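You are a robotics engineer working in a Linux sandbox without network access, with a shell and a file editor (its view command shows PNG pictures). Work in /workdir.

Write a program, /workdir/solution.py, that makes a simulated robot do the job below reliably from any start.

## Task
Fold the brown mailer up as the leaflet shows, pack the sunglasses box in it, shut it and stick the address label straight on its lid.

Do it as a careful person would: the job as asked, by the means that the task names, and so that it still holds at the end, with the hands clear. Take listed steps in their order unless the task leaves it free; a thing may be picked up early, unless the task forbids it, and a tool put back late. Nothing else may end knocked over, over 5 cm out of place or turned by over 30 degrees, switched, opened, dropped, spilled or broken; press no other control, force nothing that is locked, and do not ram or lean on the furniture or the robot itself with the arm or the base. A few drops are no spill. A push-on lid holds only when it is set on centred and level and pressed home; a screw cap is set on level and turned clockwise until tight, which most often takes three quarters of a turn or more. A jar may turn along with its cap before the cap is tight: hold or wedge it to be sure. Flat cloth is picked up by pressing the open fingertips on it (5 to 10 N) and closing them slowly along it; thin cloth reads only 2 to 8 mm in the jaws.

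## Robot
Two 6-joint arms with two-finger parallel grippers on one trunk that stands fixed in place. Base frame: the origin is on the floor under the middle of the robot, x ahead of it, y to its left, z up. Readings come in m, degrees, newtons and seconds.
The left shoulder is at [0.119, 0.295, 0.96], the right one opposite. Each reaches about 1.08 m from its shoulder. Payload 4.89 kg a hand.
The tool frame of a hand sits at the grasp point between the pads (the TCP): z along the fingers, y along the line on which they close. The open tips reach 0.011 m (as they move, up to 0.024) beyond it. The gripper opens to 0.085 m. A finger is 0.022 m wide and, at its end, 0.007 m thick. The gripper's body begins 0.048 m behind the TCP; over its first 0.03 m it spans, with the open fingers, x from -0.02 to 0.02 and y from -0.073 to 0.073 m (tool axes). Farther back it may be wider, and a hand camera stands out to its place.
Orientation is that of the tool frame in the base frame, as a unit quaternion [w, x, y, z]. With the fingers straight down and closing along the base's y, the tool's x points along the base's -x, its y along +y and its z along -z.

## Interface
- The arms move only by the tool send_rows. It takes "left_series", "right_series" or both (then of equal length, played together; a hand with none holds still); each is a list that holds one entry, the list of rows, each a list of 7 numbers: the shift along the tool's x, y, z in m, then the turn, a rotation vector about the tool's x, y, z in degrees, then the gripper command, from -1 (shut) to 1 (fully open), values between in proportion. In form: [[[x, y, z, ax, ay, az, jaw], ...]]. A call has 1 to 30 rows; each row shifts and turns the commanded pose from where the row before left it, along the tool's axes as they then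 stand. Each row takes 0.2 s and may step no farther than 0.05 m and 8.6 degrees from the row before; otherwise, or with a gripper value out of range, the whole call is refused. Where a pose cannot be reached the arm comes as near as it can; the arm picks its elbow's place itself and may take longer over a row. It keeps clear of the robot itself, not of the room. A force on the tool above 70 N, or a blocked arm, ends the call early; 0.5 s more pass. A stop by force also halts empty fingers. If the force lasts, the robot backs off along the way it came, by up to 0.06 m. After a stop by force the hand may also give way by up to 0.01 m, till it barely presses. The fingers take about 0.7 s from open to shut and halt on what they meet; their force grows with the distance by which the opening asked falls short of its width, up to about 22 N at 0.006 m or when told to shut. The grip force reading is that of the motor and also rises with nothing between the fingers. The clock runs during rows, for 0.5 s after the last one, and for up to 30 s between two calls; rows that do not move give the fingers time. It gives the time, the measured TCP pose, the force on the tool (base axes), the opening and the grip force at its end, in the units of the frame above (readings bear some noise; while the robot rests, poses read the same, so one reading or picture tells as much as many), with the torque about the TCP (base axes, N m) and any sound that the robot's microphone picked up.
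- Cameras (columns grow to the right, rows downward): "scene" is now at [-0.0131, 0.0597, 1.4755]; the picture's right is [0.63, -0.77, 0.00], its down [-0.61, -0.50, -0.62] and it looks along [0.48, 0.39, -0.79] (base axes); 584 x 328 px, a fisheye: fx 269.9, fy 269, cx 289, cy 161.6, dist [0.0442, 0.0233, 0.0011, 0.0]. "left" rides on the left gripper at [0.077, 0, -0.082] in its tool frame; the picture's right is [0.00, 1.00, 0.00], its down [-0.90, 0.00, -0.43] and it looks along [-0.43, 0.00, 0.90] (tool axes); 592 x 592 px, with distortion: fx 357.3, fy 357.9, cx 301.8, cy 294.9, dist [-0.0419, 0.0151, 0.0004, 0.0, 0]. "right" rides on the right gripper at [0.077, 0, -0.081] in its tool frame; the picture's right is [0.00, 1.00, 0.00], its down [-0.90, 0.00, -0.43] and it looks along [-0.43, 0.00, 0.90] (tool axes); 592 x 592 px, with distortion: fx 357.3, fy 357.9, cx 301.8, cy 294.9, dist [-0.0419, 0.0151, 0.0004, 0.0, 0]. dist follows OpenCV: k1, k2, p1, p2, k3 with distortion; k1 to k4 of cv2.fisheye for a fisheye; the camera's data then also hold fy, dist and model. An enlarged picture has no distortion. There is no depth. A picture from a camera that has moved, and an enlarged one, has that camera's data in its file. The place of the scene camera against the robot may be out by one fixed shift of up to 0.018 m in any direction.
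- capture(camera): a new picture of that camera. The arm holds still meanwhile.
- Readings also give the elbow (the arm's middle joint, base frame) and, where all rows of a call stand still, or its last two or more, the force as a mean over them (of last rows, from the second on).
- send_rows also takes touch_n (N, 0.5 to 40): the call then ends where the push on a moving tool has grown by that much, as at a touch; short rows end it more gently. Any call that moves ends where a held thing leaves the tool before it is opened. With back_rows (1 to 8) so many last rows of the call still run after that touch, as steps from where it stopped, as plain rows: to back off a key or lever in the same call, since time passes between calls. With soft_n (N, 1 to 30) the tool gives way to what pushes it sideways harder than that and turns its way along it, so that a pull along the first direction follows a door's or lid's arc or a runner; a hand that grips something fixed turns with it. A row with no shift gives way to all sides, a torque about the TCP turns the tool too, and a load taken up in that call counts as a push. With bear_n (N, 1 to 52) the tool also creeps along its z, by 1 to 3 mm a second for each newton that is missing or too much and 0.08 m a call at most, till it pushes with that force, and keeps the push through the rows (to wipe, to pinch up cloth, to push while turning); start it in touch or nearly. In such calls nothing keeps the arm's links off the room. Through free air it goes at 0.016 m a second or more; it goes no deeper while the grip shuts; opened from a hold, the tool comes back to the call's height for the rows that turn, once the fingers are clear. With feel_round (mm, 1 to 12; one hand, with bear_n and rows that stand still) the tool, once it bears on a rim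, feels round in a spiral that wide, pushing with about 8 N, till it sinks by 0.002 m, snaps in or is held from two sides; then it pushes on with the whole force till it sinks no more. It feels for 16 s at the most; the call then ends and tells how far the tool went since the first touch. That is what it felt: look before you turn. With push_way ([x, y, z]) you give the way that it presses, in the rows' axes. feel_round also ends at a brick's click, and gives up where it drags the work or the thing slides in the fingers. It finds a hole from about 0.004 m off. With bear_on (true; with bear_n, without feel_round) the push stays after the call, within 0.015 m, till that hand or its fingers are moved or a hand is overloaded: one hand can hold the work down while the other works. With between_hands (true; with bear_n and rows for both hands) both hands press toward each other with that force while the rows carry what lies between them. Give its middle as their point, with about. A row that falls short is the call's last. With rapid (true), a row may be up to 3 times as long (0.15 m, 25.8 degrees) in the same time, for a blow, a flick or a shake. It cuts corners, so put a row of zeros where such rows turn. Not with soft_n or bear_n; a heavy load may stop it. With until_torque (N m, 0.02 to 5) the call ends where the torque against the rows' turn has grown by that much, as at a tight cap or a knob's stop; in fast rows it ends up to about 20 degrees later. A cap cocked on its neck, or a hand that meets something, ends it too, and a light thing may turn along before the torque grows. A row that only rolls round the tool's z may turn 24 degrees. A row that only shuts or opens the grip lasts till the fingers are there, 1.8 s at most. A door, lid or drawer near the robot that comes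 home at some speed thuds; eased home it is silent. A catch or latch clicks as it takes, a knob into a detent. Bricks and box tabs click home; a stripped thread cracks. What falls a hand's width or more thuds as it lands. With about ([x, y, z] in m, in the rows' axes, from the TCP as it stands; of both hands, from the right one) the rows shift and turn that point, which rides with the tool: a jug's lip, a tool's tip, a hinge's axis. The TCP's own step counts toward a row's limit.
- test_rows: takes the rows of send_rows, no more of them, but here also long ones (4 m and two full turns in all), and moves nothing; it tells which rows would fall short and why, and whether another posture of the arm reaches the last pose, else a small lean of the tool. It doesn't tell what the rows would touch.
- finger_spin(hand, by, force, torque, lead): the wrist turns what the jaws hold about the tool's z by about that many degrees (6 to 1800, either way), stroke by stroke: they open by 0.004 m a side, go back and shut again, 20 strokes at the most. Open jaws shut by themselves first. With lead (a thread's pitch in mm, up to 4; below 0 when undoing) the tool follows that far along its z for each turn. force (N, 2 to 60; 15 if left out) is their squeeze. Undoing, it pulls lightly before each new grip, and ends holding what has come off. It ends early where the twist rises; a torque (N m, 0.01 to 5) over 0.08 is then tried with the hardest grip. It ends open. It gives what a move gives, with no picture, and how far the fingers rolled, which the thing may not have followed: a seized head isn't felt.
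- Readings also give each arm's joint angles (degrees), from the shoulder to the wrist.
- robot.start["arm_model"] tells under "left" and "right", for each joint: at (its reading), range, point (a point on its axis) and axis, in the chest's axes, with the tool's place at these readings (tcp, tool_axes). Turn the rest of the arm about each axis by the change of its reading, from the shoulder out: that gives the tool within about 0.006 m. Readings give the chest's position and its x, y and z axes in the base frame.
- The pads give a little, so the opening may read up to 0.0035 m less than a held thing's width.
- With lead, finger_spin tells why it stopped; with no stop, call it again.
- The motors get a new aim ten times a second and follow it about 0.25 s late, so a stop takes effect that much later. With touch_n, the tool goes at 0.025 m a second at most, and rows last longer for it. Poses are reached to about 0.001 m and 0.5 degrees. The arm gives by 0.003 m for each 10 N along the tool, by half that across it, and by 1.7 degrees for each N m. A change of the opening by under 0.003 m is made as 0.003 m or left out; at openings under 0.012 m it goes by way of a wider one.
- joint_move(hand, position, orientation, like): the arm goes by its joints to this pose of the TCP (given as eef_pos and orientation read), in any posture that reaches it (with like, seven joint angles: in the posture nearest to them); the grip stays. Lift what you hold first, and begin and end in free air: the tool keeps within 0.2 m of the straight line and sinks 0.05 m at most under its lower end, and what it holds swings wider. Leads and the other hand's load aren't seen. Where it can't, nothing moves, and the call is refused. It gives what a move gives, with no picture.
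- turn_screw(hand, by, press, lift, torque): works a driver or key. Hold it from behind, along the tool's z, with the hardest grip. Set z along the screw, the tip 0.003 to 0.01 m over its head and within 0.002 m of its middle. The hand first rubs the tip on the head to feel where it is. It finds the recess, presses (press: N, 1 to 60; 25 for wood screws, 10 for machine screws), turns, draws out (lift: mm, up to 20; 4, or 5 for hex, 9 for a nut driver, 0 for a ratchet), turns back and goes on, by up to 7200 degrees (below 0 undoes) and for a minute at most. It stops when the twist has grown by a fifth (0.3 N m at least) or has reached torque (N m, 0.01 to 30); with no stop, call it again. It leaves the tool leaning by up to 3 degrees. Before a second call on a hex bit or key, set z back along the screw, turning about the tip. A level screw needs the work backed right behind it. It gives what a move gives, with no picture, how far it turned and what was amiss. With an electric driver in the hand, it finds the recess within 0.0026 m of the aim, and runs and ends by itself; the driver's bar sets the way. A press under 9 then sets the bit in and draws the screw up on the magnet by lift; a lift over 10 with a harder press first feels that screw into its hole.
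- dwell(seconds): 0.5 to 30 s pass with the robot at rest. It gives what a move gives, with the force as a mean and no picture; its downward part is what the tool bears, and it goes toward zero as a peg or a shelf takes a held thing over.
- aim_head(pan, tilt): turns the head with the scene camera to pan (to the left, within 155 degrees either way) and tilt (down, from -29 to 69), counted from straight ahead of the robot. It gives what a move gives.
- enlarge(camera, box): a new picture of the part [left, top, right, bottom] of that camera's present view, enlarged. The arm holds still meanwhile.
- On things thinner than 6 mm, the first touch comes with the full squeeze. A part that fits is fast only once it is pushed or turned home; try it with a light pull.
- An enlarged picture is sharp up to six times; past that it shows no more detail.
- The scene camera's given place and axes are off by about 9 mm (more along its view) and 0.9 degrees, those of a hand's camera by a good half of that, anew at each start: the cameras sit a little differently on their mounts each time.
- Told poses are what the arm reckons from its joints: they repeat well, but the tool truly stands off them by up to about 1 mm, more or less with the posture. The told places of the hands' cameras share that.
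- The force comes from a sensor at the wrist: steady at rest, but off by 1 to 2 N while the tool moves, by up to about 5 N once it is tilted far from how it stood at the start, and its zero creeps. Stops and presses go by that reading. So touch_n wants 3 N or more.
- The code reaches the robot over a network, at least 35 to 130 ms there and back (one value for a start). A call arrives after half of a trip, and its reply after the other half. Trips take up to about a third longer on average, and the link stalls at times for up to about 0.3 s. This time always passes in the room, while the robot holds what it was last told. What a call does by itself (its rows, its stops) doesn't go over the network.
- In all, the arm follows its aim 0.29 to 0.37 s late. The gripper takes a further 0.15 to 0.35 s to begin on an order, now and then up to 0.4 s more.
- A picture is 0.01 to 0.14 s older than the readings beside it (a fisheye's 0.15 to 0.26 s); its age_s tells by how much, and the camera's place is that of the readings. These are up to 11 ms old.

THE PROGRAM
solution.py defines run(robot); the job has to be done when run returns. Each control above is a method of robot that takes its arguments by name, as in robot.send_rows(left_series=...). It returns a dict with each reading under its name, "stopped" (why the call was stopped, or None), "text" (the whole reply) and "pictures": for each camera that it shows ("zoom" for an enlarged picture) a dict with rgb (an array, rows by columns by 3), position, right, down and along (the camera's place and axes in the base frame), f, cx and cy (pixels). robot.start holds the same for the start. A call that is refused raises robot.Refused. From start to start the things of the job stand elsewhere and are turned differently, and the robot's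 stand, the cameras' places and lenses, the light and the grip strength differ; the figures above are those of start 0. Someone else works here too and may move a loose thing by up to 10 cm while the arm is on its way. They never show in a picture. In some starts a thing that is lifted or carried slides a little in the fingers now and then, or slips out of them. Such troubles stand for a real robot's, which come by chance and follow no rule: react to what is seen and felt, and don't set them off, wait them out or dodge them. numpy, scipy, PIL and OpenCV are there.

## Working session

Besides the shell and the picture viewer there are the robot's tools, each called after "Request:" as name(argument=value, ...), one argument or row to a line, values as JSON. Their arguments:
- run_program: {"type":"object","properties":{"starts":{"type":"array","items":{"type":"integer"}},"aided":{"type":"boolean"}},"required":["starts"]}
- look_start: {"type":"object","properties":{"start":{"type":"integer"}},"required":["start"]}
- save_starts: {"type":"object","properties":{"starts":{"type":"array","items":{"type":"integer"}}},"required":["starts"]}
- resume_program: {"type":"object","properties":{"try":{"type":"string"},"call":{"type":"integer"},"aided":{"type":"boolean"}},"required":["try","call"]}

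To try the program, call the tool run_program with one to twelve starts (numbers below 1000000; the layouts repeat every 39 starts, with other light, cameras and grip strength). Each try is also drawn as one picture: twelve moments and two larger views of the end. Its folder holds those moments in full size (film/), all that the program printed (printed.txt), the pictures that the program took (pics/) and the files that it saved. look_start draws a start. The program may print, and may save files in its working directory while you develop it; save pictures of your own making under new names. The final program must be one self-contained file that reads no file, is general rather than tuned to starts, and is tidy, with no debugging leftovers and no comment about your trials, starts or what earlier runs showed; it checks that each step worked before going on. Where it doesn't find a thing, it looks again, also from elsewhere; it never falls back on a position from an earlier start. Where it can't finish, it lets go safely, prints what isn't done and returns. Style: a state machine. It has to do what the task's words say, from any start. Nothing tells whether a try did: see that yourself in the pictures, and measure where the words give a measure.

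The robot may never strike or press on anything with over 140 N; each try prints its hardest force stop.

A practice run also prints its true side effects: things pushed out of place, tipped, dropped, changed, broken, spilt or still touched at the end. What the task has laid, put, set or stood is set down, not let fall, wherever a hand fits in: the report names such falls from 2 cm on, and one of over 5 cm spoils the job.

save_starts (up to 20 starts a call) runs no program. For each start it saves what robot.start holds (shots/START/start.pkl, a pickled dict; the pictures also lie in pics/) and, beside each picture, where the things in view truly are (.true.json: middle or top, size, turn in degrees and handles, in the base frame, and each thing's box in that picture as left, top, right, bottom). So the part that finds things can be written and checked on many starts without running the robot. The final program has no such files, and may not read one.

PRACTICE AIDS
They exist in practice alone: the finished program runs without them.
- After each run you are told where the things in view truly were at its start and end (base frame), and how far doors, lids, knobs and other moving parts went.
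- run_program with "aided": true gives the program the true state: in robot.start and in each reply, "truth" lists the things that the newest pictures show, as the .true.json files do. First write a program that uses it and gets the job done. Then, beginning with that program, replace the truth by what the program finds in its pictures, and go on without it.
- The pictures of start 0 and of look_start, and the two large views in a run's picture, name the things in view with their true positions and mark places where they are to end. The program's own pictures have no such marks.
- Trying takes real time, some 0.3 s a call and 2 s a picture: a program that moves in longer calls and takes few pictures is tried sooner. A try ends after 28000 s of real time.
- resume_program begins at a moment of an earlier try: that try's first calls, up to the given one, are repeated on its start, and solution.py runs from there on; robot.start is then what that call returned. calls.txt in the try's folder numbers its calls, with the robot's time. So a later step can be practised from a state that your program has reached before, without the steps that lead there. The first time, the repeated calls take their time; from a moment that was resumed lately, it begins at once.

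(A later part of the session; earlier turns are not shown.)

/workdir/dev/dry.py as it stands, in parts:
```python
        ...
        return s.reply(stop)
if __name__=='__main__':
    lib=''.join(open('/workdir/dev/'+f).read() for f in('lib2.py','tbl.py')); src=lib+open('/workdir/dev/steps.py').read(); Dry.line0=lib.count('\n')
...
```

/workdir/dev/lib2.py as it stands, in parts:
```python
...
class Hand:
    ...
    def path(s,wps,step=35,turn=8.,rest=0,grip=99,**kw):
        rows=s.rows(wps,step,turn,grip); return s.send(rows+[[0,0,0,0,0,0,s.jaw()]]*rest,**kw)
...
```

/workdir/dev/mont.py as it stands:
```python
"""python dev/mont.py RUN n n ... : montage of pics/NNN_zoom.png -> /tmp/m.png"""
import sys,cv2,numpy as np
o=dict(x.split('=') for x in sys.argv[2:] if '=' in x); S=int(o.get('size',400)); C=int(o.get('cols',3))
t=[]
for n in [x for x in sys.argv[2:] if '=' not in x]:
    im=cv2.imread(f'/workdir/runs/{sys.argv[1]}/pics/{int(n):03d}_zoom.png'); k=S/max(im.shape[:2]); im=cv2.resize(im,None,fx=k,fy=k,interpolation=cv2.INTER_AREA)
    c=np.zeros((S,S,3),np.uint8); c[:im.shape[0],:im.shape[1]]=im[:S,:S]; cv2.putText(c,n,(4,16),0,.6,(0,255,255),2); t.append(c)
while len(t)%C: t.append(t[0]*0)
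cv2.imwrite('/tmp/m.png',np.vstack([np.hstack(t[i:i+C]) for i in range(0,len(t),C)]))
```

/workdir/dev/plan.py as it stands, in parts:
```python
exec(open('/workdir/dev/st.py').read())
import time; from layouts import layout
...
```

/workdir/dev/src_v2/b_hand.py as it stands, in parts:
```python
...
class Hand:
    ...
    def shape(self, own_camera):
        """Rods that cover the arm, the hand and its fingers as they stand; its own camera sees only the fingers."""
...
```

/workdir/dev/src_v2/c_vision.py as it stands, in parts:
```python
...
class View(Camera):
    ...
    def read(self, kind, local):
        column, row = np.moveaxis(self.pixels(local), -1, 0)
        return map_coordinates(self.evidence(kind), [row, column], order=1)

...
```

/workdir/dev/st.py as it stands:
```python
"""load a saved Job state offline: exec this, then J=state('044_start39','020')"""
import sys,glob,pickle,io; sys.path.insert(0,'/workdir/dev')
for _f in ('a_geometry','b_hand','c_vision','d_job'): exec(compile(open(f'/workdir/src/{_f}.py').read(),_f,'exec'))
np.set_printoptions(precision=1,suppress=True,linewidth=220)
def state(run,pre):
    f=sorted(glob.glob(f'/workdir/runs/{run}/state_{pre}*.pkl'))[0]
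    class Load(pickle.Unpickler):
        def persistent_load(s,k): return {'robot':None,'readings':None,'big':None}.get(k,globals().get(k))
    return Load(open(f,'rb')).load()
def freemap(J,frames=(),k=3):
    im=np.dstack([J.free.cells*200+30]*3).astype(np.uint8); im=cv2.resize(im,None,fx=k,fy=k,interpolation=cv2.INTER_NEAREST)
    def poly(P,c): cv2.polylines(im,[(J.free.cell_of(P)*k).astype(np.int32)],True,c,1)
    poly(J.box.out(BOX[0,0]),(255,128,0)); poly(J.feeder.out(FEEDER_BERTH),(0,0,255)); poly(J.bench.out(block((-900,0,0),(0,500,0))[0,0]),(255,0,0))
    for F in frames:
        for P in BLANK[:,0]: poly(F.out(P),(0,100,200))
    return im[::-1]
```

```bash
cd /workdir && cat src/c_vision.py
```

```text
# ---------------------------------------------------------------- pictures

# Colours are (lightness, warmth, greenness) in logarithms, counted from the colour of the card.
GREY = np.array([0.04, -0.47, -0.04])
COLOUR_TESTS = {
    'brown': lambda light, warm, green: [(warm + 0.28) / 0.1],
    'blue': lambda light, warm, green: [(-0.62 - warm) / 0.08, (0.07 - green) / 0.05, (light + 0.9) / 0.15],
    'teal': lambda light, warm, green: [(green - 0.06) / 0.06, (-0.6 - warm) / 0.1],
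    'pale': lambda light, warm, green: [(warm + 0.6) / 0.1, (-0.22 - warm) / 0.1, (light + 0.45) / 0.2],
    'dark': lambda light, warm, green: [(-0.65 - light) / 0.15, (0.08 - green) / 0.05],
}
BALL = np.array([way / length(way) for way in np.indices((3, 3, 3)).reshape(3, -1).T - 1 if way.any()])


class Camera:
    """A lens at a place.  Its error is a shift and a turn in its own axes."""

    def __init__(self, name, picture, error):
        self.name, self.error = name, error
        self.position = np.array(picture['position']) * 1000
        self.axes = np.array([picture['right'], picture['down'], picture['along']]).T
        self.focal = np.array([picture['f'], picture.get('fy', picture['f'])])
        self.middle = np.array([picture['cx'], picture['cy']])
        self.size = np.array(picture['rgb'].shape[1::-1])
        self.fisheye = picture.get('model') == 'fisheye'
        self.bulge = picture.get('dist', (0, 0))[:2]

    def local(self, points):
        seen = (points - self.position) @ self.axes
        return seen - self.error[:3] - np.cross(np.radians(self.error[3:]), seen)

    def pixels(self, local):
        flat = local[..., :2] / np.maximum(local[..., 2:], 1)
        if any(self.bulge):
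            radius = np.linalg.norm(flat, axis=-1, keepdims=True) + 1e-9
            angle = np.arctan(radius) if self.fisheye else radius
            square = np.minimum(angle, 1.5) ** 2
            flat = flat * angle / radius * (1 + self.bulge[0] * square + self.bulge[1] * square ** 2)
        return np.clip(flat * self.focal + self.middle - 0.5, -5000, 5000)

    def fill(self, canvas, local):
        """Paint what a convex solid covers."""
        ahead = local[local[:, 2] > 15]
        if len(ahead) > 2:
            cv2.fillConvexPoly(canvas, cv2.convexHull(np.round(self.pixels(ahead)).astype(np.int32)), 1)


class View(Camera):
    """A picture, together with the parts of it that the arms may hide."""

    def __init__(self, name, picture, error, tint, rods):
        super().__init__(name, picture, error)
        red, green, blue = np.log(cv2.GaussianBlur(picture['rgb'].astype(np.float32), (0, 0), 1) + 6).transpose(2, 0, 1)
        self.colour = np.dstack([(red + green + blue) / 3, red - blue, green - (red + blue) / 2])
        self.tint, self.maps = tint, {}
        self.hidden = np.zeros(red.shape, np.uint8)
        for one, other, radius in rods:
            joints = np.linspace(one, other, 5)
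            for piece in zip(joints, joints[1:]):
                self.fill(self.hidden, self.local(np.concatenate([end + BALL * radius for end in piece])))

    def evidence(self, kind):
        """For each pixel: 1 where it has this colour, -1 where it has not, 0 where there is no telling."""
        if kind not in self.maps:
            colour = (self.colour - self.tint).astype(np.float32).transpose(2, 0, 1)
            match = np.clip(np.min(COLOUR_TESTS[kind](*colour), axis=0), -1, 1)
            unclear = self.hidden > 0
            if kind in ('brown', 'teal'):
                unclear = (unclear | (colour[0] < -0.75)) & (match < 0)
            self.maps[kind] = np.where(unclear, np.float32(0), match)
        return self.maps[kind]

    def colours(self, local):
        """The colours at those of the points that nothing hides."""
        pixels = self.pixels(local)
        column, row = pixels[((pixels > 0) & (pixels < self.size)).all(axis=1)].astype(int).T
        return self.colour[row, column][self.hidden[row, column] == 0]

    def read(self, kind, local):
        column, row = np.moveaxis(self.pixels(local), -1, 0)
        return map_coordinates(self.evidence(kind), [row, column], order=1)

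    def contrast(self, kind, points, normals, depth):
        """The evidence a little inside and a little outside of an outline."""
        return self.read(kind, points - normals * depth), self.read(kind, points + normals * depth)

    def edges(self, kind, points, normals, reach):
        """How far along each normal the thing ends, and how plainly."""
        step, window = reach / 8, 4
        steps = np.arange(-8 - window, 8 + window) + 0.5
        outside = np.maximum(-self.read(kind, points[:, None] + normals[:, None] * steps[:, None] * step), 0)
        sums = np.cumsum(np.pad(outside, ((0, 0), (1, 0))), axis=1)
        before, after = sums[:, window:-window] - sums[:, :-2 * window], sums[:, 2 * window:] - sums[:, window:-window]
        places = np.arange(-8, 9)
        rows, best = np.arange(len(points)), np.argmax(after - before - 0.08 * abs(places), axis=1)
        before, after = before[rows, best], after[rows, best]
        found = (places[best] + np.clip(window - after - before, -1, 1)) * step
        inside = np.max([self.read(kind, points + normals * (found - depth)[:, None]) for depth in (2.5, 5)], axis=0)
        return found, np.clip(2 * (after - before) / window - 0.8, 0, 1) * np.clip(inside, 0, 1)

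    def cover(self, kind, solids):
        """The evidence summed over all that the solids cover, in square mm at the first one's distance."""
        canvas, local = np.zeros_like(self.hidden), self.local(solids)
        for solid in local:
            self.fill(canvas, solid.reshape(-1, 3))
        return self.evidence(kind)[canvas > 0].sum() * (local[0, ..., 2].mean() / self.focal[0]) ** 2


def outline(solids, spacing, room):
    """Points on the outline of convex prisms, as a camera at the origin sees them with this much room outside.

    Gives a function that makes the points from the prisms' corners, and the outward normals.
    """
    count = solids.shape[2]
    ring = np.arange(count)
    first, second = np.r_[ring, ring + count, ring], np.r_[np.roll(ring, 1), np.roll(ring, 1) + count, ring + count]
    corners = solids.reshape(len(solids), -1, 3)
    normals = np.cross(corners[:, first], corners[:, second])
    sizes = np.linalg.norm(normals, axis=-1)
    normals /= sizes[..., None] + 1e-9
    heights = normals @ corners.transpose(0, 2, 1)
    below, above = heights.max(axis=-1) < 1e-3, heights.min(axis=-1) > -1e-3
    rim = (below | above) & (sizes > 1e-3)
    normals[above] *= -1
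    solid, edge = np.nonzero(rim)
    distance = np.linalg.norm(corners[solid, first[edge]] + corners[solid, second[edge]], axis=-1) / 2
    numbers = np.round(sizes[rim] / distance / spacing).astype(int)
    part = np.concatenate([(np.arange(number) + 0.5) / max(number, 1) for number in numbers])[:, None]
    solid, edge = np.repeat(solid, numbers), np.repeat(edge, numbers)

    def place(prisms):
        ends = prisms.reshape(corners.shape)
        return ends[solid, first[edge]] * (1 - part) + ends[solid, second[edge]] * part

    outward, covered = normals[solid, edge], np.zeros(len(part), bool)
    for depth in (2.5, room / 2, room):
        beyond = normals @ (place(solids) + outward * depth).T
        covered |= (np.where(rim[..., None], beyond, -1).max(axis=1) < 1).any(axis=0)
    solid, edge, part = solid[~covered], edge[~covered], part[~covered]
    return place, outward[~covered]


def search(parts, views, frame, span, turns, step=8):
    """The frame within a span, at one of these turns, in which a thing's outline shows best."""
    offsets = np.arange(-span, span + 1, step)
    shifts = np.array([(x, y, 0) for x in offsets for y in offsets], float)

    def scores(outlines, shifts, most):
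        total = np.zeros(len(shifts))
        for view, kind, points, normals in outlines:
            chosen = np.unique(np.linspace(0, len(points) - 1, most).astype(int))
            moved = points[chosen] + (shifts @ view.axes)[:, None]
            total += np.subtract(*view.contrast(kind, moved, normals[chosen], step)).mean(axis=1)
        return total

    options = []
    for turn in turns:
        outlines = []
        for view in views:
            for kind, solids in parts.items():
                local = view.local(frame.moved(turn=turn).out(solids))
                place, normals = outline(local, 10, 2 * step)
                outlines += [(view, kind, place(local), normals)] * (len(normals) > 0)
        likely = shifts[np.argsort(-scores(outlines, shifts, 14))[:60]]
        total = scores(outlines, likely, 100)
        options.append((total.max(), turn, *likely[total.argmax()]))
    _, turn, *shift = max(options)
    return Frame(frame.centre + shift, frame.yaw + turn)


def support(kind, solids, views):
    """The share of a thing's outline, where it can be seen, that the pictures bear out."""
    agreeing, visible = 0, 10
    for view in views:
        local = view.local(solids)
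        place, normals = outline(local, 5, 8)
        points = place(local)
        inside, outside = view.contrast(kind, points, normals, 3 + points[:, 2:] / view.focal[0])
        agreeing += np.sum((inside > 0) & (outside < 0))
        visible += np.sum((inside != 0) & (outside != 0))
    return agreeing / visible


class FreeMap:
    """Where the table top is bare, or the floor lies below."""

    cell, origin = 4.0, np.array([-900, -280, 0])

    def __init__(self, bench, views, known):
        self.bench = bench
        row, column = np.indices((200, 240))
        points = self.origin + np.dstack([column, row, 0 * row]) * self.cell
        bare = np.max([view.read('blue', view.local(bench.out(points))) for view in views], axis=0) > 0.5
        cells = (bare | (points[..., 1] < 12)).astype(np.uint8)
        for corners in known:
            cv2.fillPoly(cells, [self.cell_of(corners).astype(np.int32)], 1)
        self.cells = cv2.morphologyEx(cells, cv2.MORPH_CLOSE, np.ones((5, 5), np.uint8)) > 0

    def cell_of(self, points):
        return (self.bench.into(points) - self.origin)[..., :2] / self.cell

    def room(self, *polygons):
        """For each cell, its distance from all that stands on the table and from these polygons; below zero inside."""
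        taken = (~self.cells).astype(np.uint8)
        for corners in polygons:
            cv2.fillPoly(taken, [self.cell_of(corners).astype(np.int32)], 1)
        return (distance_transform_edt(1 - taken) - distance_transform_edt(taken)) * self.cell


# ---------------------------------------------------------------- finding things

CAMERAS = ('left', 'right', 'scene')
MOUNTING = np.diag([3, 3, 6, 0.3, 0.3, 0.3] * 2 + [10, 10, 14, 0.7, 0.7, 0.7]) ** 2
WOBBLE = np.diag([0.6, 0.6, 0.6, 0.06, 0.06, 0.06] * 3) ** 2
REACHES = (24, 16, 10, 6, 4, 4)
PLAIN = 0.85
PASSABLE = 0.55
BOX_PARTS = {'teal': BOX}
FEEDER_PARTS = {'pale': LABEL + UP * LABEL_CREASE[2], 'dark': FEEDER}
Fit = namedtuple('Fit', 'values share camera_change camera_doubt')


class Eyes:
    """The three cameras.  Things are found by fitting their outlines to the colour edges in all pictures at once."""

    def __init__(self, rig):
        self.rig = rig
        self.errors, self.doubt = np.zeros((3, 6)), MOUNTING
        self.tints = {name: np.zeros(3) for name in CAMERAS}
        self.cameras = {name: Camera(name, rig.readings['pictures'][name], error)
                        for name, error in zip(CAMERAS, self.errors)}
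        self.mounts = {}
        for hand in rig.hands:
            (position, axes), camera = hand.measured(), self.cameras[hand.name]
            self.mounts[hand.name] = hand, (camera.position - position) @ axes, axes.T @ camera.axes

    # -- taking pictures

    def view(self, name, picture):
        rods = [rod for hand in self.rig.hands for rod in hand.shape(own_camera=hand.name == name)]
        return View(name, picture, self.cameras[name].error, self.tints[name], rods)

    def around(self, solids, margin=110, names=CAMERAS):
        """Enlarged pictures of some solids and their surroundings, from each camera that faces them."""
        points, views = solids.reshape(-1, 3), []
        for name in names:
            camera = self.cameras[name]
            if name in self.mounts:
                hand, place, turn = self.mounts[name]
                position, axes = hand.measured()
                camera.position, camera.axes = position + axes @ place, axes @ turn
            local = camera.local(points)
            pixels = camera.pixels(local)
            if np.mean(((pixels > 0) & (pixels < camera.size)).all(axis=1)) > 0.1:
                pixels = camera.pixels(np.concatenate([local + way * margin for way in (U, -U, V, -V)]))
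                box = np.clip([pixels.min(axis=0), pixels.max(axis=0)], 0, camera.size)
                reply = self.rig.robot.enlarge(camera=name, box=[int(side) for side in box.ravel()])
                views.append(self.view(name, reply['pictures']['zoom']))
        return views

    def face(self, place):
        """Turn the head toward a place and take a picture."""
        way = place - self.cameras['scene'].position
        tilt = np.degrees(np.arctan2(-way[2], length(way[:2])))
        self.rig.robot.aim_head(pan=float(bearing(way)), tilt=float(np.clip(tilt, 0, 65)))
        picture = self.rig.robot.capture(camera='scene')['pictures']['scene']
        self.cameras['scene'] = Camera('scene', picture, self.cameras['scene'].error)
        return self.view('scene', picture)

    # -- fitting

    def fit(self, kind, shape, spreads, views, reaches=REACHES, first_errors=None):
        """The values, near zero by their spreads, for which the solids of shape(values) fit the pictures.

        The cameras' errors are fitted along with them, and so is a margin that blur adds to every outline.
        """
        count, known = len(spreads), self.errors.copy()
        prior = block_diag(np.diag(np.array(spreads, float) ** -2), np.linalg.inv(self.doubt + WOBBLE), 2)
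        if first_errors is not None:
            self.errors[:] = first_errors
        state = np.r_[np.zeros(count), (self.errors - known).ravel(), 0]
        for reach in reaches:
            solids = shape(state[:count])
            slopes = [(shape(state[:count] + nudge) - solids) * 10 for nudge in np.eye(count) / 10]
            rows, offsets, weights = [np.zeros((0, len(state)))], [[]], [[]]
            for view in views:
                local = view.local(solids)
                place, normals = outline(local, 5, reach)
                points, first = place(local), count + 6 * CAMERAS.index(view.name)
                found, plainness = view.edges(kind, points, normals, reach)
                row = np.zeros((len(points), len(state)))
                row[:, :count] = np.transpose([np.sum(place(slope) @ view.axes * normals, axis=1) for slope in slopes])
                row[:, first:first + 6] = np.c_[-normals, np.radians(np.cross(normals, points))]
                row[:, -1] = grain = points[:, 2] / view.focal[0]
                rows.append(row)
                offsets.append(found - state[-1] * grain)
                weights.append(plainness / 2 / (1 + grain ** 2))
            rows, offsets, weights = (np.concatenate(lot) for lot in (rows, offsets, weights))
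            change, tolerance = np.zeros(len(state)), reach * 2
            for _ in range(5):
                weighted = rows.T * weights / (1 + ((offsets - rows @ change) / tolerance) ** 2) ** 2
                information = weighted @ rows + prior
                change = np.linalg.solve(information, weighted @ offsets - prior @ state)
                tolerance = max(tolerance / 2, reach / 3)
            state += change
            self.errors[:] = known + state[count:-1].reshape(3, 6)
        share = support(kind, shape(state[:count]), views)
        self.errors[:] = known
        return Fit(state[:count], share, state[count:-1], np.linalg.inv(information)[count:-1, count:-1])

    def learn(self, fit):
        """Keep that part of the cameras' fitted errors which lies in their mounts."""
        gain = self.doubt @ np.linalg.inv(self.doubt + WOBBLE)
        self.errors += (gain @ fit.camera_change).reshape(3, 6)
        self.doubt = self.doubt + gain @ (fit.camera_doubt - self.doubt - WOBBLE) @ gain.T

    def locate(self, parts, frame, views, spreads=(), turn=30):
        """Fit a thing where it is expected and, unless it shows plainly there, also where it may have been put.

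        parts(bends) gives its solids by their colour; the first colour is fitted.
        """
        unbent = parts(np.zeros(len(spreads)))
        kind = next(iter(unbent))

        def settle(start):
            fit = self.fit(kind, lambda v: start.moved(*v[:3]).out(parts(v[3:])[kind]), (20, 20, 8, *spreads), views)
            return start.moved(*fit.values[:3]), fit

        frame_here, here = settle(frame)
        if here.share < PLAIN:
            frame_there, there = settle(search(unbent, views, frame, 120, range(-turn, turn + 1, 6)))
            if there.share > here.share + 0.05:
                return frame_there, there
        return frame_here, here

    def rigid(self, name, parts, frame, views=None, turn=30):
        views = views or self.around(frame.out(np.concatenate(list(parts.values()))))
        frame, fit = self.locate(lambda bends: parts, frame, views, turn=turn)
        if fit.share < PASSABLE:
            raise Lost(f'the {name} is not to be seen')
        return frame

    # -- the first survey

    def find_blank(self):
        """Find the flat blank with the head's camera, turning the head until it shows."""
        for aside in (0, 450, -450):
            view = self.face(np.array([650, aside, TABLE_HEIGHT]))
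            self.tints['scene'][:] = np.median(view.colour[(view.colour[..., 0] > 4) & (view.hidden == 0)], axis=0) - GREY
            frame = search({'brown': BLANK}, [view], Frame((650, 0), 0), 600, range(0, 360, 6), step=12)
            frame, fit = self.locate(lambda bends: {'brown': BLANK}, frame, [view], turn=0)
            if fit.share > PASSABLE:
                self.face(frame.centre)
                return frame
        raise Lost('the mailer is not to be seen')

    def calibrate(self, views, frame):
        """Learn each camera's tint and error from pictures of the flat blank; the first camera leads."""
        self.errors[:], self.doubt = 0, MOUNTING
        guess, middle = np.zeros((3, 6)), np.array([(u, v, CARD) for u in range(-50, 51, 10) for v in range(-40, 181, 10)])
        for name in dict.fromkeys(view.name for view in views):
            own = [view for view in views if view.name == name]
            colours = np.concatenate([view.colours(view.local(frame.out(middle))) for view in own])
            if len(colours) < 50:
                raise Lost(f'the {name} camera does not see the mailer')
            self.tints[name][:] = np.median(colours, axis=0)
            seeming = search({'brown': BLANK}, own, frame, 96, range(-9, 10, 3))
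            frame = seeming if name == views[0].name else frame
            guess[CAMERAS.index(name), :3] = (frame.centre - seeming.centre) @ own[0].axes
        fit = self.fit('brown', lambda v: frame.moved(*v).out(BLANK), (20, 20, 8), views, (24,) + REACHES, guess)
        self.learn(fit)
        frame = frame.moved(*fit.values)
        if min(support('brown', frame.out(BLANK), [view]) for view in views if view.name != 'scene') < PASSABLE:
            raise Lost('the pictures of the mailer do not agree')
        return frame

    def bench(self, views, blank):
        """The frame at the table's front right corner: where the blue of its top ends in two straight lines."""
        def votes(points):
            return sum(view.read('blue', view.local(points)) for view in views)

        u, v = np.mgrid[-700:701:7, -700:701:7]
        points = blank.out(np.dstack([u, v, 0 * u]))
        blue = votes(points) > 1.5
        _, patches = cv2.connectedComponents((blue | (np.hypot(u, v - 60) < 200)).astype(np.uint8))
        points, options = points[blue & (patches == patches[100, 100])], []
        if len(points) < 500:
            raise Lost('the table top is not to be seen')
        for turn in np.arange(-60, 60, 0.5):
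            frame = Frame(blank.centre, bearing(blank.centre) - 90 + turn)
            x, y, _ = frame.into(points).T
            right, front = np.percentile(x, 99.7), np.percentile(y, 0.3)
            options.append((np.sum(x > right - 20) + np.sum(y < front + 20), frame.moved(right, front)))
        guess = max(options, key=lambda option: option[0])[1]
        bench = guess.moved(*self.fit('blue', lambda values: guess.moved(*values).out(TABLE), (20, 20, 8), views).values)
        for edge, inward in ((np.linspace(0 * U, -650 * U), V), (np.linspace(0 * V, 500 * V), -U)):
            if np.mean((votes(bench.out(edge + inward * 12)) > 0.5) & (votes(bench.out(edge - inward * 45)) < -0.5)) < 0.15:
                raise Lost('the edges of the table do not show')
        return bench

    def find_box(self, views, bench):
        return self.box(search(BOX_PARTS, views, bench.moved(-350, 150), 400, range(0, 180, 10), step=10), views)

    def find_feeder(self, views, bench):
        return self.feeder(search(FEEDER_PARTS, views, bench.moved(-350, 200), 360, range(0, 360, 12), step=7), views)

    # -- later looks

    def box(self, frame, views=None):
        return self.rigid('sunglasses box', BOX_PARTS, frame, views, turn=60)

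    def feeder(self, frame, views=None):
        return self.rigid('label', FEEDER_PARTS, frame, views)

    def mailer(self, frame, folds, doubtful=(), names=CAMERAS):
        """The mailer's frame, and its creases with the doubtful ones measured over their whole range."""
        views = self.around(frame.out(mailer_plates(folds)), names=names)
        locked = [side for side in SIDES if folds['inner', side] > 80]
        spreads = [0.3 if name[1] in locked and name[0] != 'wing' else 5 if abs(folds[name]) > 5 else 2.5 for name in CREASES]

        def settle(frame, angles):
            def bent(bends):
                return {name: angles[name] + bend for name, bend in zip(CREASES, bends)}

            frame, fit = self.locate(lambda bends: {'brown': mailer_plates(bent(bends))}, frame, views, spreads)
            return frame, bent(fit.values[3:]), fit

        frame, angles, fit = settle(frame, folds)
        if fit.share < PLAIN and not locked and 'back' not in doubtful:
            doubtful = ('back', *doubtful)
        for name in doubtful:
            def merit(angle):
                solids = frame.out(mailer_plates({**angles, name: angle}))
                return sum(view.cover('brown', solids) for view in views)

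            angle = max(range(-60 if 'ear' in name[0] else 0, {'back': 130, 'front': 82}.get(name, 97), 6), key=merit)
            if abs(angle - angles[name]) > 10 and merit(angle) > merit(angles[name]) + 500:
                other = settle(frame, {**angles, name: angle})
                if other[2].share > fit.share - 0.02:
                    frame, angles, fit = other
        if fit.share < PASSABLE:
            raise Lost('the mailer is not to be seen')
        if fit.share > PLAIN:
            self.learn(fit)
        return frame, {**folds, **{name: angles[name] for name in doubtful}}

    def posed(self, name, kind, solids, place, axes, spreads, sideways=(0,), names=CAMERAS):
        """Where a thing off the table is, given where it should be: its place and its axes in the base frame."""
        def pose(values):
            return place + axes @ values[:3], axes @ turned(values[3:])

        def shape(values):
            origin, turn = pose(values)
            return origin + solids @ turn.T

        views, options = self.around(shape(np.zeros(6)), 50, names), []
        for start in (np.r_[shift, np.zeros(5)] for shift in sideways):
            fit = self.fit(kind, lambda values: shape(start + values), spreads, views, REACHES[1:])
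            options.append((fit.share, start + fit.values))
        share, values = max(options, key=lambda option: option[0])
        if share < PASSABLE:
            raise Lost(f'the {name} is not where it should be')
        return pose(values)

    def shows(self, kind, points):
        """The greatest share of these points that has a colour in any one picture."""
        return max((np.mean(view.read(kind, view.local(points)) > 0) for view in self.around(points, 30)), default=0)
```

```bash
cd /workdir && python dev/mont.py 077_start61105 407 408 409 421 422 423 424 425 size=400 cols=4; grep -n "" runs/077_start61105/calls.txt | sed -n 385,425p | awk '{printf "%s %s %s | ", $1,$2,$4}'
```

```text
385:385 705.1 enlarge | 386:386 705.2 enlarge | 387:387 707.2 send_rows | 388:388 707.3 enlarge | 389:389 707.3 enlarge | 390:390 707.4 enlarge | 391:391 710.9 send_rows | 392:392 711.0 enlarge | 393:393 711.0 enlarge | 394:394 711.1 enlarge | 395:395 716.9 send_rows | 396:396 716.9 enlarge | 397:397 717.0 enlarge | 398:398 717.0 enlarge | 399:399 718.6 send_rows | 400:400 722.3 send_rows | 401:401 722.3 enlarge | 402:402 722.4 enlarge | 403:403 722.5 enlarge | 404:404 724.5 send_rows | 405:405 724.6 enlarge | 406:406 724.6 enlarge | 407:407 724.7 enlarge | 408:408 728.3 send_rows | 409:409 728.3 enlarge | 410:410 728.4 enlarge | 411:411 728.4 enlarge | 412:412 734.2 send_rows | 413:413 734.2 enlarge | 414:414 734.3 enlarge | 415:415 734.4 enlarge | 416:416 735.9 send_rows | 417:417 739.6 send_rows | 418:418 739.7 enlarge | 419:419 739.7 enlarge | 420:420 739.8 enlarge | 421:421 741.8 send_rows | 422:422 741.9 enlarge | 423:423 741.9 enlarge | 424:424 742.0 enlarge | 425:425 745.5 send_rows | 
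```

View /tmp/m.png

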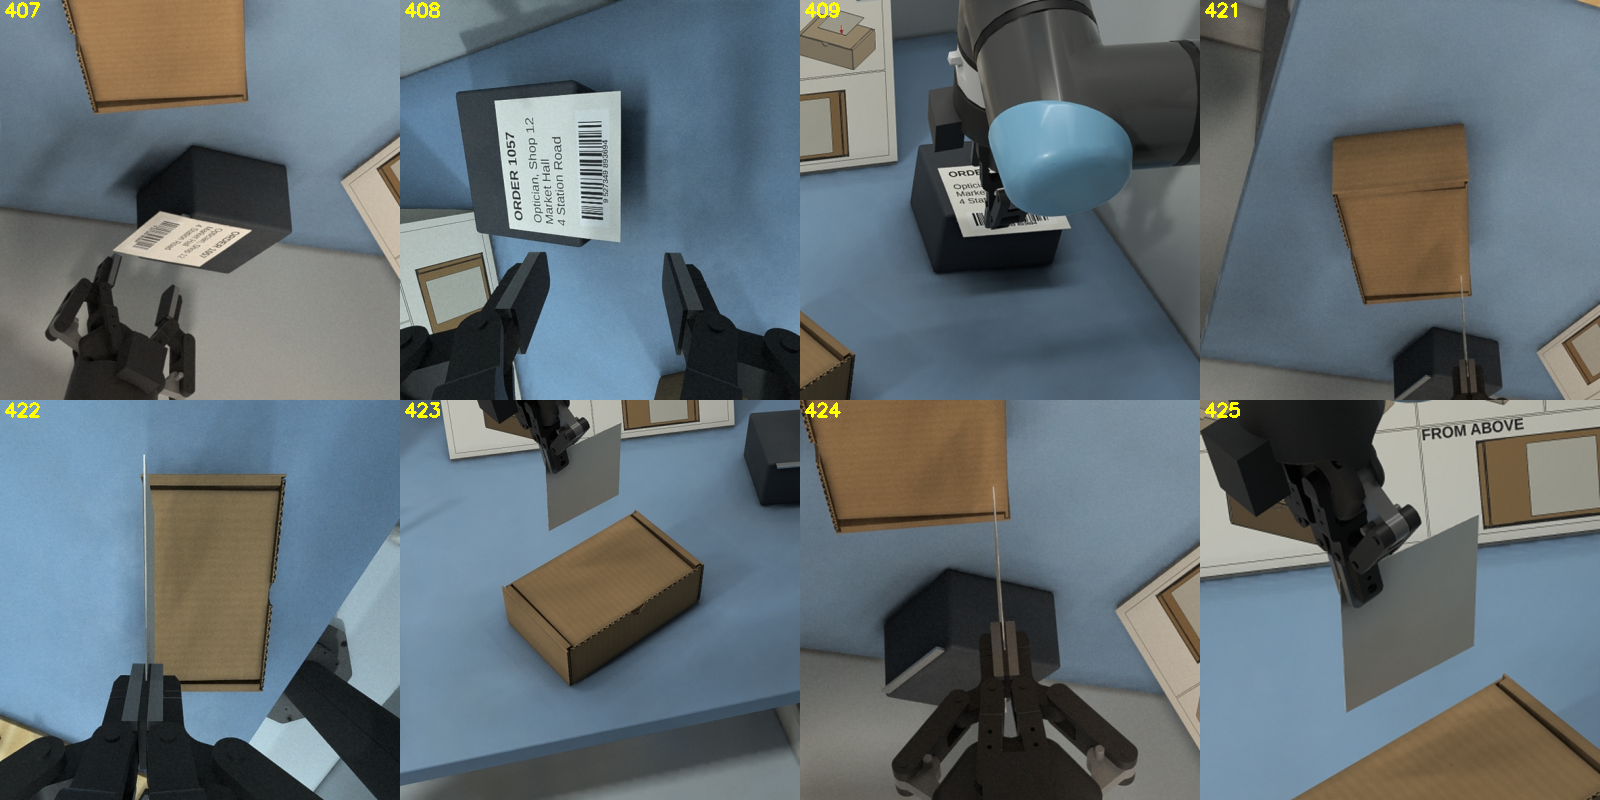

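```bash
cd /workdir && cat dev/replay2.py; cat dev/build.py; cat dev/hook*.py 2>/dev/null | head -120; ls dev
```

```text
"""python dev/replay2.py RUN [calls..]: replay mailer looks with nominal folds; shows doubtful scans"""
exec(open('/workdir/dev/vis.py').read())
SET=dict(x.split('=') for x in sys.argv if '=' in x); sys.argv=[x for x in sys.argv if '=' not in x]; run=sys.argv[1]; n=int(run.split('start')[1]); L=load(run); E,_,M=calibrated(L,n); B=None
for l in L:
    if l['kind']!='mailer': continue
    if len(sys.argv)>2 and str(l['call']) not in sys.argv[2:]: continue
    a=l['args']; doubt=[tuple(x) if isinstance(x,list) else x for x in (a[2] if len(a)>2 else [])]
    V_=views_of(E,l['shots']); V_=[v for v in V_ if len(a)<4 or v.name in a[3]]
    if not V_: continue
    E.around=lambda *a,**k:V_; E.shares=[]; f0={k:a[1].get(k,0) for k in CREASES}
    f0.update({k:float(v) for k,v in SET.items()})
    try: F,f=E.mailer(FR(a[0]),f0,doubt)
    except Lost: print(l['call'],'LOST',E.shares); continue
    B=FR(l['bench']); print(l['call'],l['where'].split('<')[-1].split(':')[0],B.into(F.centre)[:2],round(wrap(F.yaw-B.yaw),1),E.shares,''.join(v.name[0] for v in V_),' '.join('%s%.0f(%.0f)%s'%(SHORT[k],f[k],f0[k],'*'*(k in doubt)) for k in CREASES if abs(f[k]-f0[k])>3.5 or k in doubt))
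"""python dev/build.py final | fake|real [run-folder state-file-prefix] [stop=STATE] [extra=FILE]"""
import sys,glob,base64,re,os
os.chdir('/workdir'); a=[x for x in sys.argv[1:] if '=' not in x]; o=dict(x.split('=') for x in sys.argv[1:] if '=' in x)
eyes=['dev/tbl2.py','dev/fake_eyes.py'] if a[0]=='fake' else ['src/c_vision.py']
src=''.join(open(f).read() for f in ['src/a_geometry.py','src/b_hand.py',*eyes,'src/d_job.py'])
if a[0]!='final':
    if 'extra' in o: src+=open(o['extra']).read()
    names=re.findall(r'    def (\w+)\(self\):',src[src.index('class Job'):]); names=[n for n in dict.fromkeys(names) if f"'{n}'" in src]
    h=open('dev/hook.py').read().replace('RESUME = None','STATES = %r\nRESUME = None'%names)
    if len(a)>1:
        f,=glob.glob(f'runs/{a[1]}*/state_{a[2]}*.pkl'); n,st=re.search(r'state_(\d+)_(\w+)\.pkl',f).groups()
        h=h.replace('RESUME = None','RESUME = %r'%((int(n),o.get('state',st),base64.b64encode(open(f,'rb').read()).decode()),)); print('resume',f.split('/')[1],int(n),st)
    if 'stop' in o: h=h.replace('STOP_AT = None','STOP_AT = %r'%o['stop'])
    src+=h
open('solution.py','w').write(src); compile(src,'solution.py','exec')


# ======================================================= dev hook (never in the final file)
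import sys, io, pickle, base64, traceback, time as _time
RESUME = None
STOP_AT = None
_LOG = open('log.txt', 'w')
def log(*a): print(*a, file=_LOG, flush=True)
_SHORT = {'front wall':'fw','back wall':'bw','lid':'lid','tuck flap':'tuck'}
for _n in ('left', 'right'):
    for _a, _b in (('front ear','fe'),('back ear','be'),('outer wall','ow'),('wall top','wt'),('inner wall','iw'),('lid wing','wing')): _SHORT[_n+' '+_a] = _n[0]+_b
def _f(v): return '[' + ' '.join('%.0f' % x for x in v) + ']'
class Proxy:
    def __init__(s, robot, n=0):
        s.robot, s.n, s.start, s.Refused = robot, n, robot.start, robot.Refused
        s.truth, s.said, s.shots, s.looks, s.job = {}, {}, [], [], None
        s.keep(robot.start); s.moved = robot.start
    def keep(s, r):
        for t in r.get('truth', []): s.truth[t['name']] = dict(t, call=s.n)
    def news(s):
        out = []; B = s.job.bench if s.job and s.job.bench else Frame((0, 0), 0)
        for n, t in s.truth.items():
            k = {'brown mailer':'M','sunglasses box':'B','address label':'L'}.get(n)
            if k: v = _f([*B.into(np.array(t['centre'])*1000), wrap(t['yaw']-B.yaw)])
            elif n.startswith('brown mailer ') and 'now' in t: k, v = _SHORT.get(n[13:], n), '%.0f' % t['now']
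            else: continue
            if s.said.get(k, '0') != v: out.append(k+'='+v); s.said[k] = v
        return ' '.join(out)
    def __getattr__(s, name):
        def call(**kw):
            r = getattr(s.robot, name)(**kw); s.n += 1; s.keep(r); s.last = r
            if 'left_eef_pos' in r: s.moved = r
            if name in ('capture', 'enlarge'):
                s.shots.append(dict(call=s.n, camera=kw['camera'], zoom=name == 'enlarge', box=kw.get('box'), readings={k: v for k, v in s.moved.items() if k not in ('pictures', 'truth', 'text', 'arm_model')}))
            return r
        return call
def _where():
    f = sys._getframe(2); out = []
    while f:
        if isinstance(f.f_locals.get('self'), Job) and '<' not in f.f_code.co_name: out.append('%s:%d' % (f.f_code.co_name, f.f_lineno))
        f = f.f_back
    return '<'.join([o for o in out if not o.startswith('method')][:2])
_play = Hand.play
def _logged_play(self, aims, **options):
    why = _play(self, aims, **options); P = self.rig.robot; r = self.rig.readings
    heard = re.findall(r'heard: .*', r['text'])
    log(P.n, 't%.0f' % r['time'], _where(), self.name[0], len(aims), 'tip', _f(self.tip), 'F', _f(self.force), 'w%.1f' % self.width, (re.sub(r'\(\w+ hand\): the force on the tool changed by as much.*', 'touch', why) if why and why != 'out of reach' else r['text'][:500].replace('\n', ' ') if why else '')[:500], *heard, *['PIN%s%s' % (_f(h.tip), _f(h.force)) for h in self.rig.hands if h is not self and h.pinning], P.news())
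    return why
Hand.play = _logged_play
def _plain(x):
    if isinstance(x, Frame): return ('frame', tuple(x.centre[:2]), x.yaw)
    if isinstance(x, Hand): return x.name
    if isinstance(x, dict): return dict(x)
    if isinstance(x, (tuple, list)): return [_plain(y) for y in x]
    return x if isinstance(x, (int, float, str, np.ndarray, np.floating, bool)) else None
def _watch(name):
    real = getattr(Eyes, name)
    def method(self, *a, **k):
        P = self.rig.robot; t0 = _time.process_time(); out = real(self, *a, **k); J = P.job
        P.looks.append(dict(kind=name, where=_where(), args=_plain(a), out=_plain(out), shots=P.shots, truth=dict(P.truth), call=P.n, mailer=_plain(J.mailer), folds=dict(J.folds), bench=_plain(J.bench), box=_plain(J.box), feeder=_plain(J.feeder))); P.shots = []
        B = J.bench or Frame((0, 0), 0); F = out[0] if isinstance(out, tuple) else out; txt = ''
        if isinstance(F, Frame):
            txt = _f([*B.into(F.centre)[:2], wrap(F.yaw-B.yaw)])
            t = P.truth.get({'mailer':'brown mailer','calibrate':'brown mailer','find_blank':'brown mailer','box':'sunglasses box','find_box':'sunglasses box','feeder':'address label','find_feeder':'address label'}.get(name))
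            if t: txt += ' err %.1f %.1f %.1f' % (*Frame(np.array(t['centre'])*1000, t['yaw']).into(F.centre)[:2], wrap(F.yaw-t['yaw'], 180))
            if name == 'mailer': txt += ' ' + ' '.join('%s%.0f' % (k if isinstance(k, str) else 'lr'[k[1] > 0]+'-'+k[0].replace(' ', ''), v) for k, v in out[1].items() if abs(v-a[1].get(k, 0)) > 1.5)
        else: txt = str(out)[:100]
        log(P.n, 'SEE', name, txt, 'cpu%.1f' % (_time.process_time()-t0), '|', P.news())
        with open('looks.pkl', 'wb') as f: pickle.dump(P.looks, f)
        return out
    setattr(Eyes, name, method)
for _n in ('find_blank', 'calibrate', 'bench', 'find_box', 'find_feeder', 'mailer', 'box', 'feeder', 'posed', 'shows'):
    if hasattr(Eyes, _n): _watch(_n)
def _args(name):
    real = getattr(Job, name)
    def method(self, *a):
        log('PLAN', name, _f(self.bench.into(a[0])) if name == 'slide_blank' else _f(np.atleast_1d(a[0]))); return real(self, *a)
    setattr(Job, name, method)
for _n in ('slide_blank', 'turn_blank', 'shove_box'): _args(_n)
class _Save(pickle.Pickler):
    def persistent_id(s, o):
        if isinstance(o, Proxy): return 'robot'
        if isinstance(o, type) and globals().get(o.__name__) is o and o.__module__ == Job.__module__: return o.__name__
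        if isinstance(o, dict) and 'left_eef_pos' in o: return 'readings'
        if isinstance(o, np.ndarray) and o.size > 200000: return 'big'
def _state(name):
    real = getattr(Job, name)
    def method(self):
        P = self.rig.robot
        if sys._getframe(1).f_code.co_name in ('run', 'work'):
            with open('state_%03d_%s.pkl' % (P.n, name), 'wb') as f: _Save(f).dump(self)
            log('=====', name, P.n); print(P.n, name, end='; ')
            if name == STOP_AT: raise SystemExit
        try: return real(self)
        except Trouble as e: log('TROUBLE', name, e); print('TROUBLE', e); raise
    setattr(Job, name, method)
for _n in STATES: _state(_n)
_run = run
def run(robot):
    global FIRST_STATE
    P = Proxy(robot, RESUME[0] if RESUME else 0); init = Job.__init__
    def start(self, robot):
        if RESUME:
            class Load(pickle.Unpickler):
                def persistent_load(s, k): return {'robot': P, 'readings': P.start, 'big': None}.get(k, globals().get(k))
            try: init(self, robot)
            except Exception: pass
            self.__dict__.update(Load(io.BytesIO(base64.b64decode(RESUME[2]))).load().__dict__)
        else: init(self, robot)
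        P.job = self
    Job.__init__ = start
    if RESUME: FIRST_STATE = RESUME[1]
    try: _run(P)
    except SystemExit: pass
    except Exception: log(traceback.format_exc()); print(traceback.format_exc()[-400:])
    finally: Job.__init__ = init
build.py
cam.py
card.py
data.py
dry.py
dry2.py
ed.py
fake_eyes.py
final_v1.py
final_v2.py
go.sh
hook.py
kin.py
lay.py
layouts.py
lg.py
lg.sh
lg2.sh
lib0.py
lib1.py
lib2.py
mont.py
opt.py
peelopt.py
peelopt2.py
pinopt.py
plan.py
probe.py
replay.py
replay2.py
search.py
shots.py
src_v1
src_v2
st.py
steps.py
tb.pkl
tbl.py
tbl2.py
vis.py
x_bias.py
x_drop.py
x_ear.py
x_lift.py
x_lift2.py
x_lift3.py
x_slip.py
```

```bash
cd /workdir && cat > dev/hang.py <<'E'
"""colours of the hanging label in all runs that reached it"""
exec(open('/workdir/dev/st.py').read())
import json,os,re
def col(f):
    im=cv2.imread(f)[...,::-1]; r,g,b=np.log(cv2.GaussianBlur(im.astype(np.float32),(0,0),1)+6).transpose(2,0,1)
    return np.dstack([(r+g+b)/3,r-b,g-(r+b)/2]),im
def five(run):
    ns=sorted(int(os.path.basename(f).split('_')[0]) for f in glob.glob(run+'/pics/*_zoom.png')); S=set(ns)
    g=[n for n in ns if n-1 not in S and all(n+k in S for k in range(5)) and n+5 not in S and n>250]
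    return ns,g
if __name__=='__main__':
  tiles=[]
  for run in sorted(glob.glob('runs/06[0-4]_*')+glob.glob('runs/057_*')+glob.glob('runs/077_*')):
    ns,g=five(run)
    if not g or ns[0]>20: continue
    n=g[0] if '61105' in run else g[-1]
    c,_=col(f'{run}/pics/{ns[1]:03d}_zoom.png'); h,w=c.shape[:2]; mid=c[h//3:2*h//3,w//3:2*w//3].reshape(-1,3); mid=mid[mid[:,0]>4]; mid=mid[mid[:,1]>np.percentile(mid[:,1],90)-.12]; tint=np.median(mid,0)
    c,im=col(f'{run}/pics/{n+4:03d}_zoom.png'); h,w=c.shape[:2]; p=c[int(h*.52):int(h*.64),int(w*.45):int(w*.58)].reshape(-1,3)-tint
    print(run[5:],n,np.round(np.median(p,0),2).tolist())
    t=np.hstack([cv2.resize(cv2.imread(f'{run}/pics/{n+k:03d}_zoom.png'),(130,130),interpolation=cv2.INTER_AREA) for k in(3,4)]); cv2.putText(t,run[5:].replace('start',''),(2,12),0,.42,(0,255,255),1); tiles.append(t)
  while len(tiles)%6: tiles.append(tiles[0]*0)
  cv2.imwrite('/tmp/m.png',np.vstack([np.hstack(tiles[i:i+6]) for i in range(0,len(tiles),6)]))
E
python dev/hang.py
```

```text
057_start124 414 [0.4699999988079071, -0.4099999964237213, -0.05000000074505806]
057_start127 419 [-0.15000000596046448, -0.4000000059604645, -0.029999999329447746]
057_start131 423 [0.44999998807907104, -0.4000000059604645, -0.05000000074505806]
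057_start140 421 [-0.05000000074505806, -0.4000000059604645, -0.029999999329447746]
057_start152 409 [0.4000000059604645, -0.4000000059604645, -0.03999999910593033]
060_start162 459 [0.4099999964237213, -0.3799999952316284, -0.03999999910593033]
060_start171 444 [-0.11999999731779099, -0.3499999940395355, -0.03999999910593033]
060_start177 425 [0.3799999952316284, -0.3700000047683716, -0.05000000074505806]
060_start180 410 [0.3400000035762787, -0.38999998569488525, -0.05000000074505806]
060_start184 421 [-0.09000000357627869, -0.41999998688697815, -0.03999999910593033]
060_start188 410 [0.28999999165534973, -0.33000001311302185, -0.05000000074505806]
060_start189 400 [0.30000001192092896, -0.4000000059604645, -0.05000000074505806]
061_start200 453 [0.49000000953674316, -0.3799999952316284, -0.029999999329447746]
061_start211 426 [0.3499999940395355, -0.38999998569488525, -0.05000000074505806]
061_start215 421 [0.4000000059604645, -0.3799999952316284, -0.03999999910593033]
061_start220 435 [-0.10000000149011612, -0.3799999952316284, -0.03999999910593033]
061_start221 443 [0.4399999976158142, -0.3799999952316284, -0.03999999910593033]
061_start222 421 [0.3799999952316284, -0.38999998569488525, -0.05000000074505806]
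061_start225 419 [-0.09000000357627869, -0.4000000059604645, -0.03999999910593033]
061_start232 442 [0.36000001430511475, -0.38999998569488525, -0.05000000074505806]
061_start233 425 [0.25999999046325684, -0.36000001430511475, -0.03999999910593033]
063_start1001 457 [0.36000001430511475, -0.38999998569488525, -0.05000000074505806]
063_start10566 484 [0.27000001072883606, -0.38999998569488525, -0.03999999910593033]
063_start12345 423 [0.4000000059604645, -0.3700000047683716, -0.03999999910593033]
063_start1354 421 [0.009999999776482582, -0.41999998688697815, -0.03999999910593033]
063_start2087 414 [0.28999999165534973, -0.3700000047683716, -0.05000000074505806]
063_start4413 436 [0.3499999940395355, -0.3700000047683716, -0.03999999910593033]
063_start5562 428 [0.28999999165534973, -0.36000001430511475, -0.05000000074505806]
063_start6718 420 [-0.05999999865889549, -0.4000000059604645, -0.029999999329447746]
063_start7891 456 [0.3100000023841858, -0.36000001430511475, -0.05000000074505806]
063_start8230 448 [0.3799999952316284, -0.3799999952316284, -0.03999999910593033]
063_start9047 461 [0.5, -0.4000000059604645, -0.03999999910593033]
064_start1001 422 [0.36000001430511475, -0.38999998569488525, -0.05000000074505806]
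064_start10566 522 [0.27000001072883606, -0.38999998569488525, -0.03999999910593033]
064_start3120 449 [0.1599999964237213, -0.3799999952316284, -0.05000000074505806]
064_start9047 424 [0.5, -0.38999998569488525, -0.03999999910593033]
077_start20282 408 [-0.25, -0.3799999952316284, -0.03999999910593033]
077_start23834 437 [0.33000001311302185, -0.38999998569488525, -0.05000000074505806]
077_start27386 431 [-0.3100000023841858, -0.3799999952316284, -0.05000000074505806]
077_start31796 412 [0.33000001311302185, -0.3799999952316284, -0.05000000074505806]
077_start35231 423 [0.33000001311302185, -0.38999998569488525, -0.05000000074505806]
077_start40733 514 [0.3199999928474426, -0.3799999952316284, -0.03999999910593033]
077_start46312 466 [-0.20000000298023224, -0.3700000047683716, -0.03999999910593033]
077_start50683 489 [0.44999998807907104, -0.38999998569488525, -0.05000000074505806]
077_start61105 421 [-0.18000000715255737, -0.4099999964237213, -0.03999999910593033]
077_start67619 409 [0.15000000596046448, -0.36000001430511475, -0.03999999910593033]
077_start73745 426 [0.15000000596046448, -0.38999998569488525, -0.05000000074505806]
```

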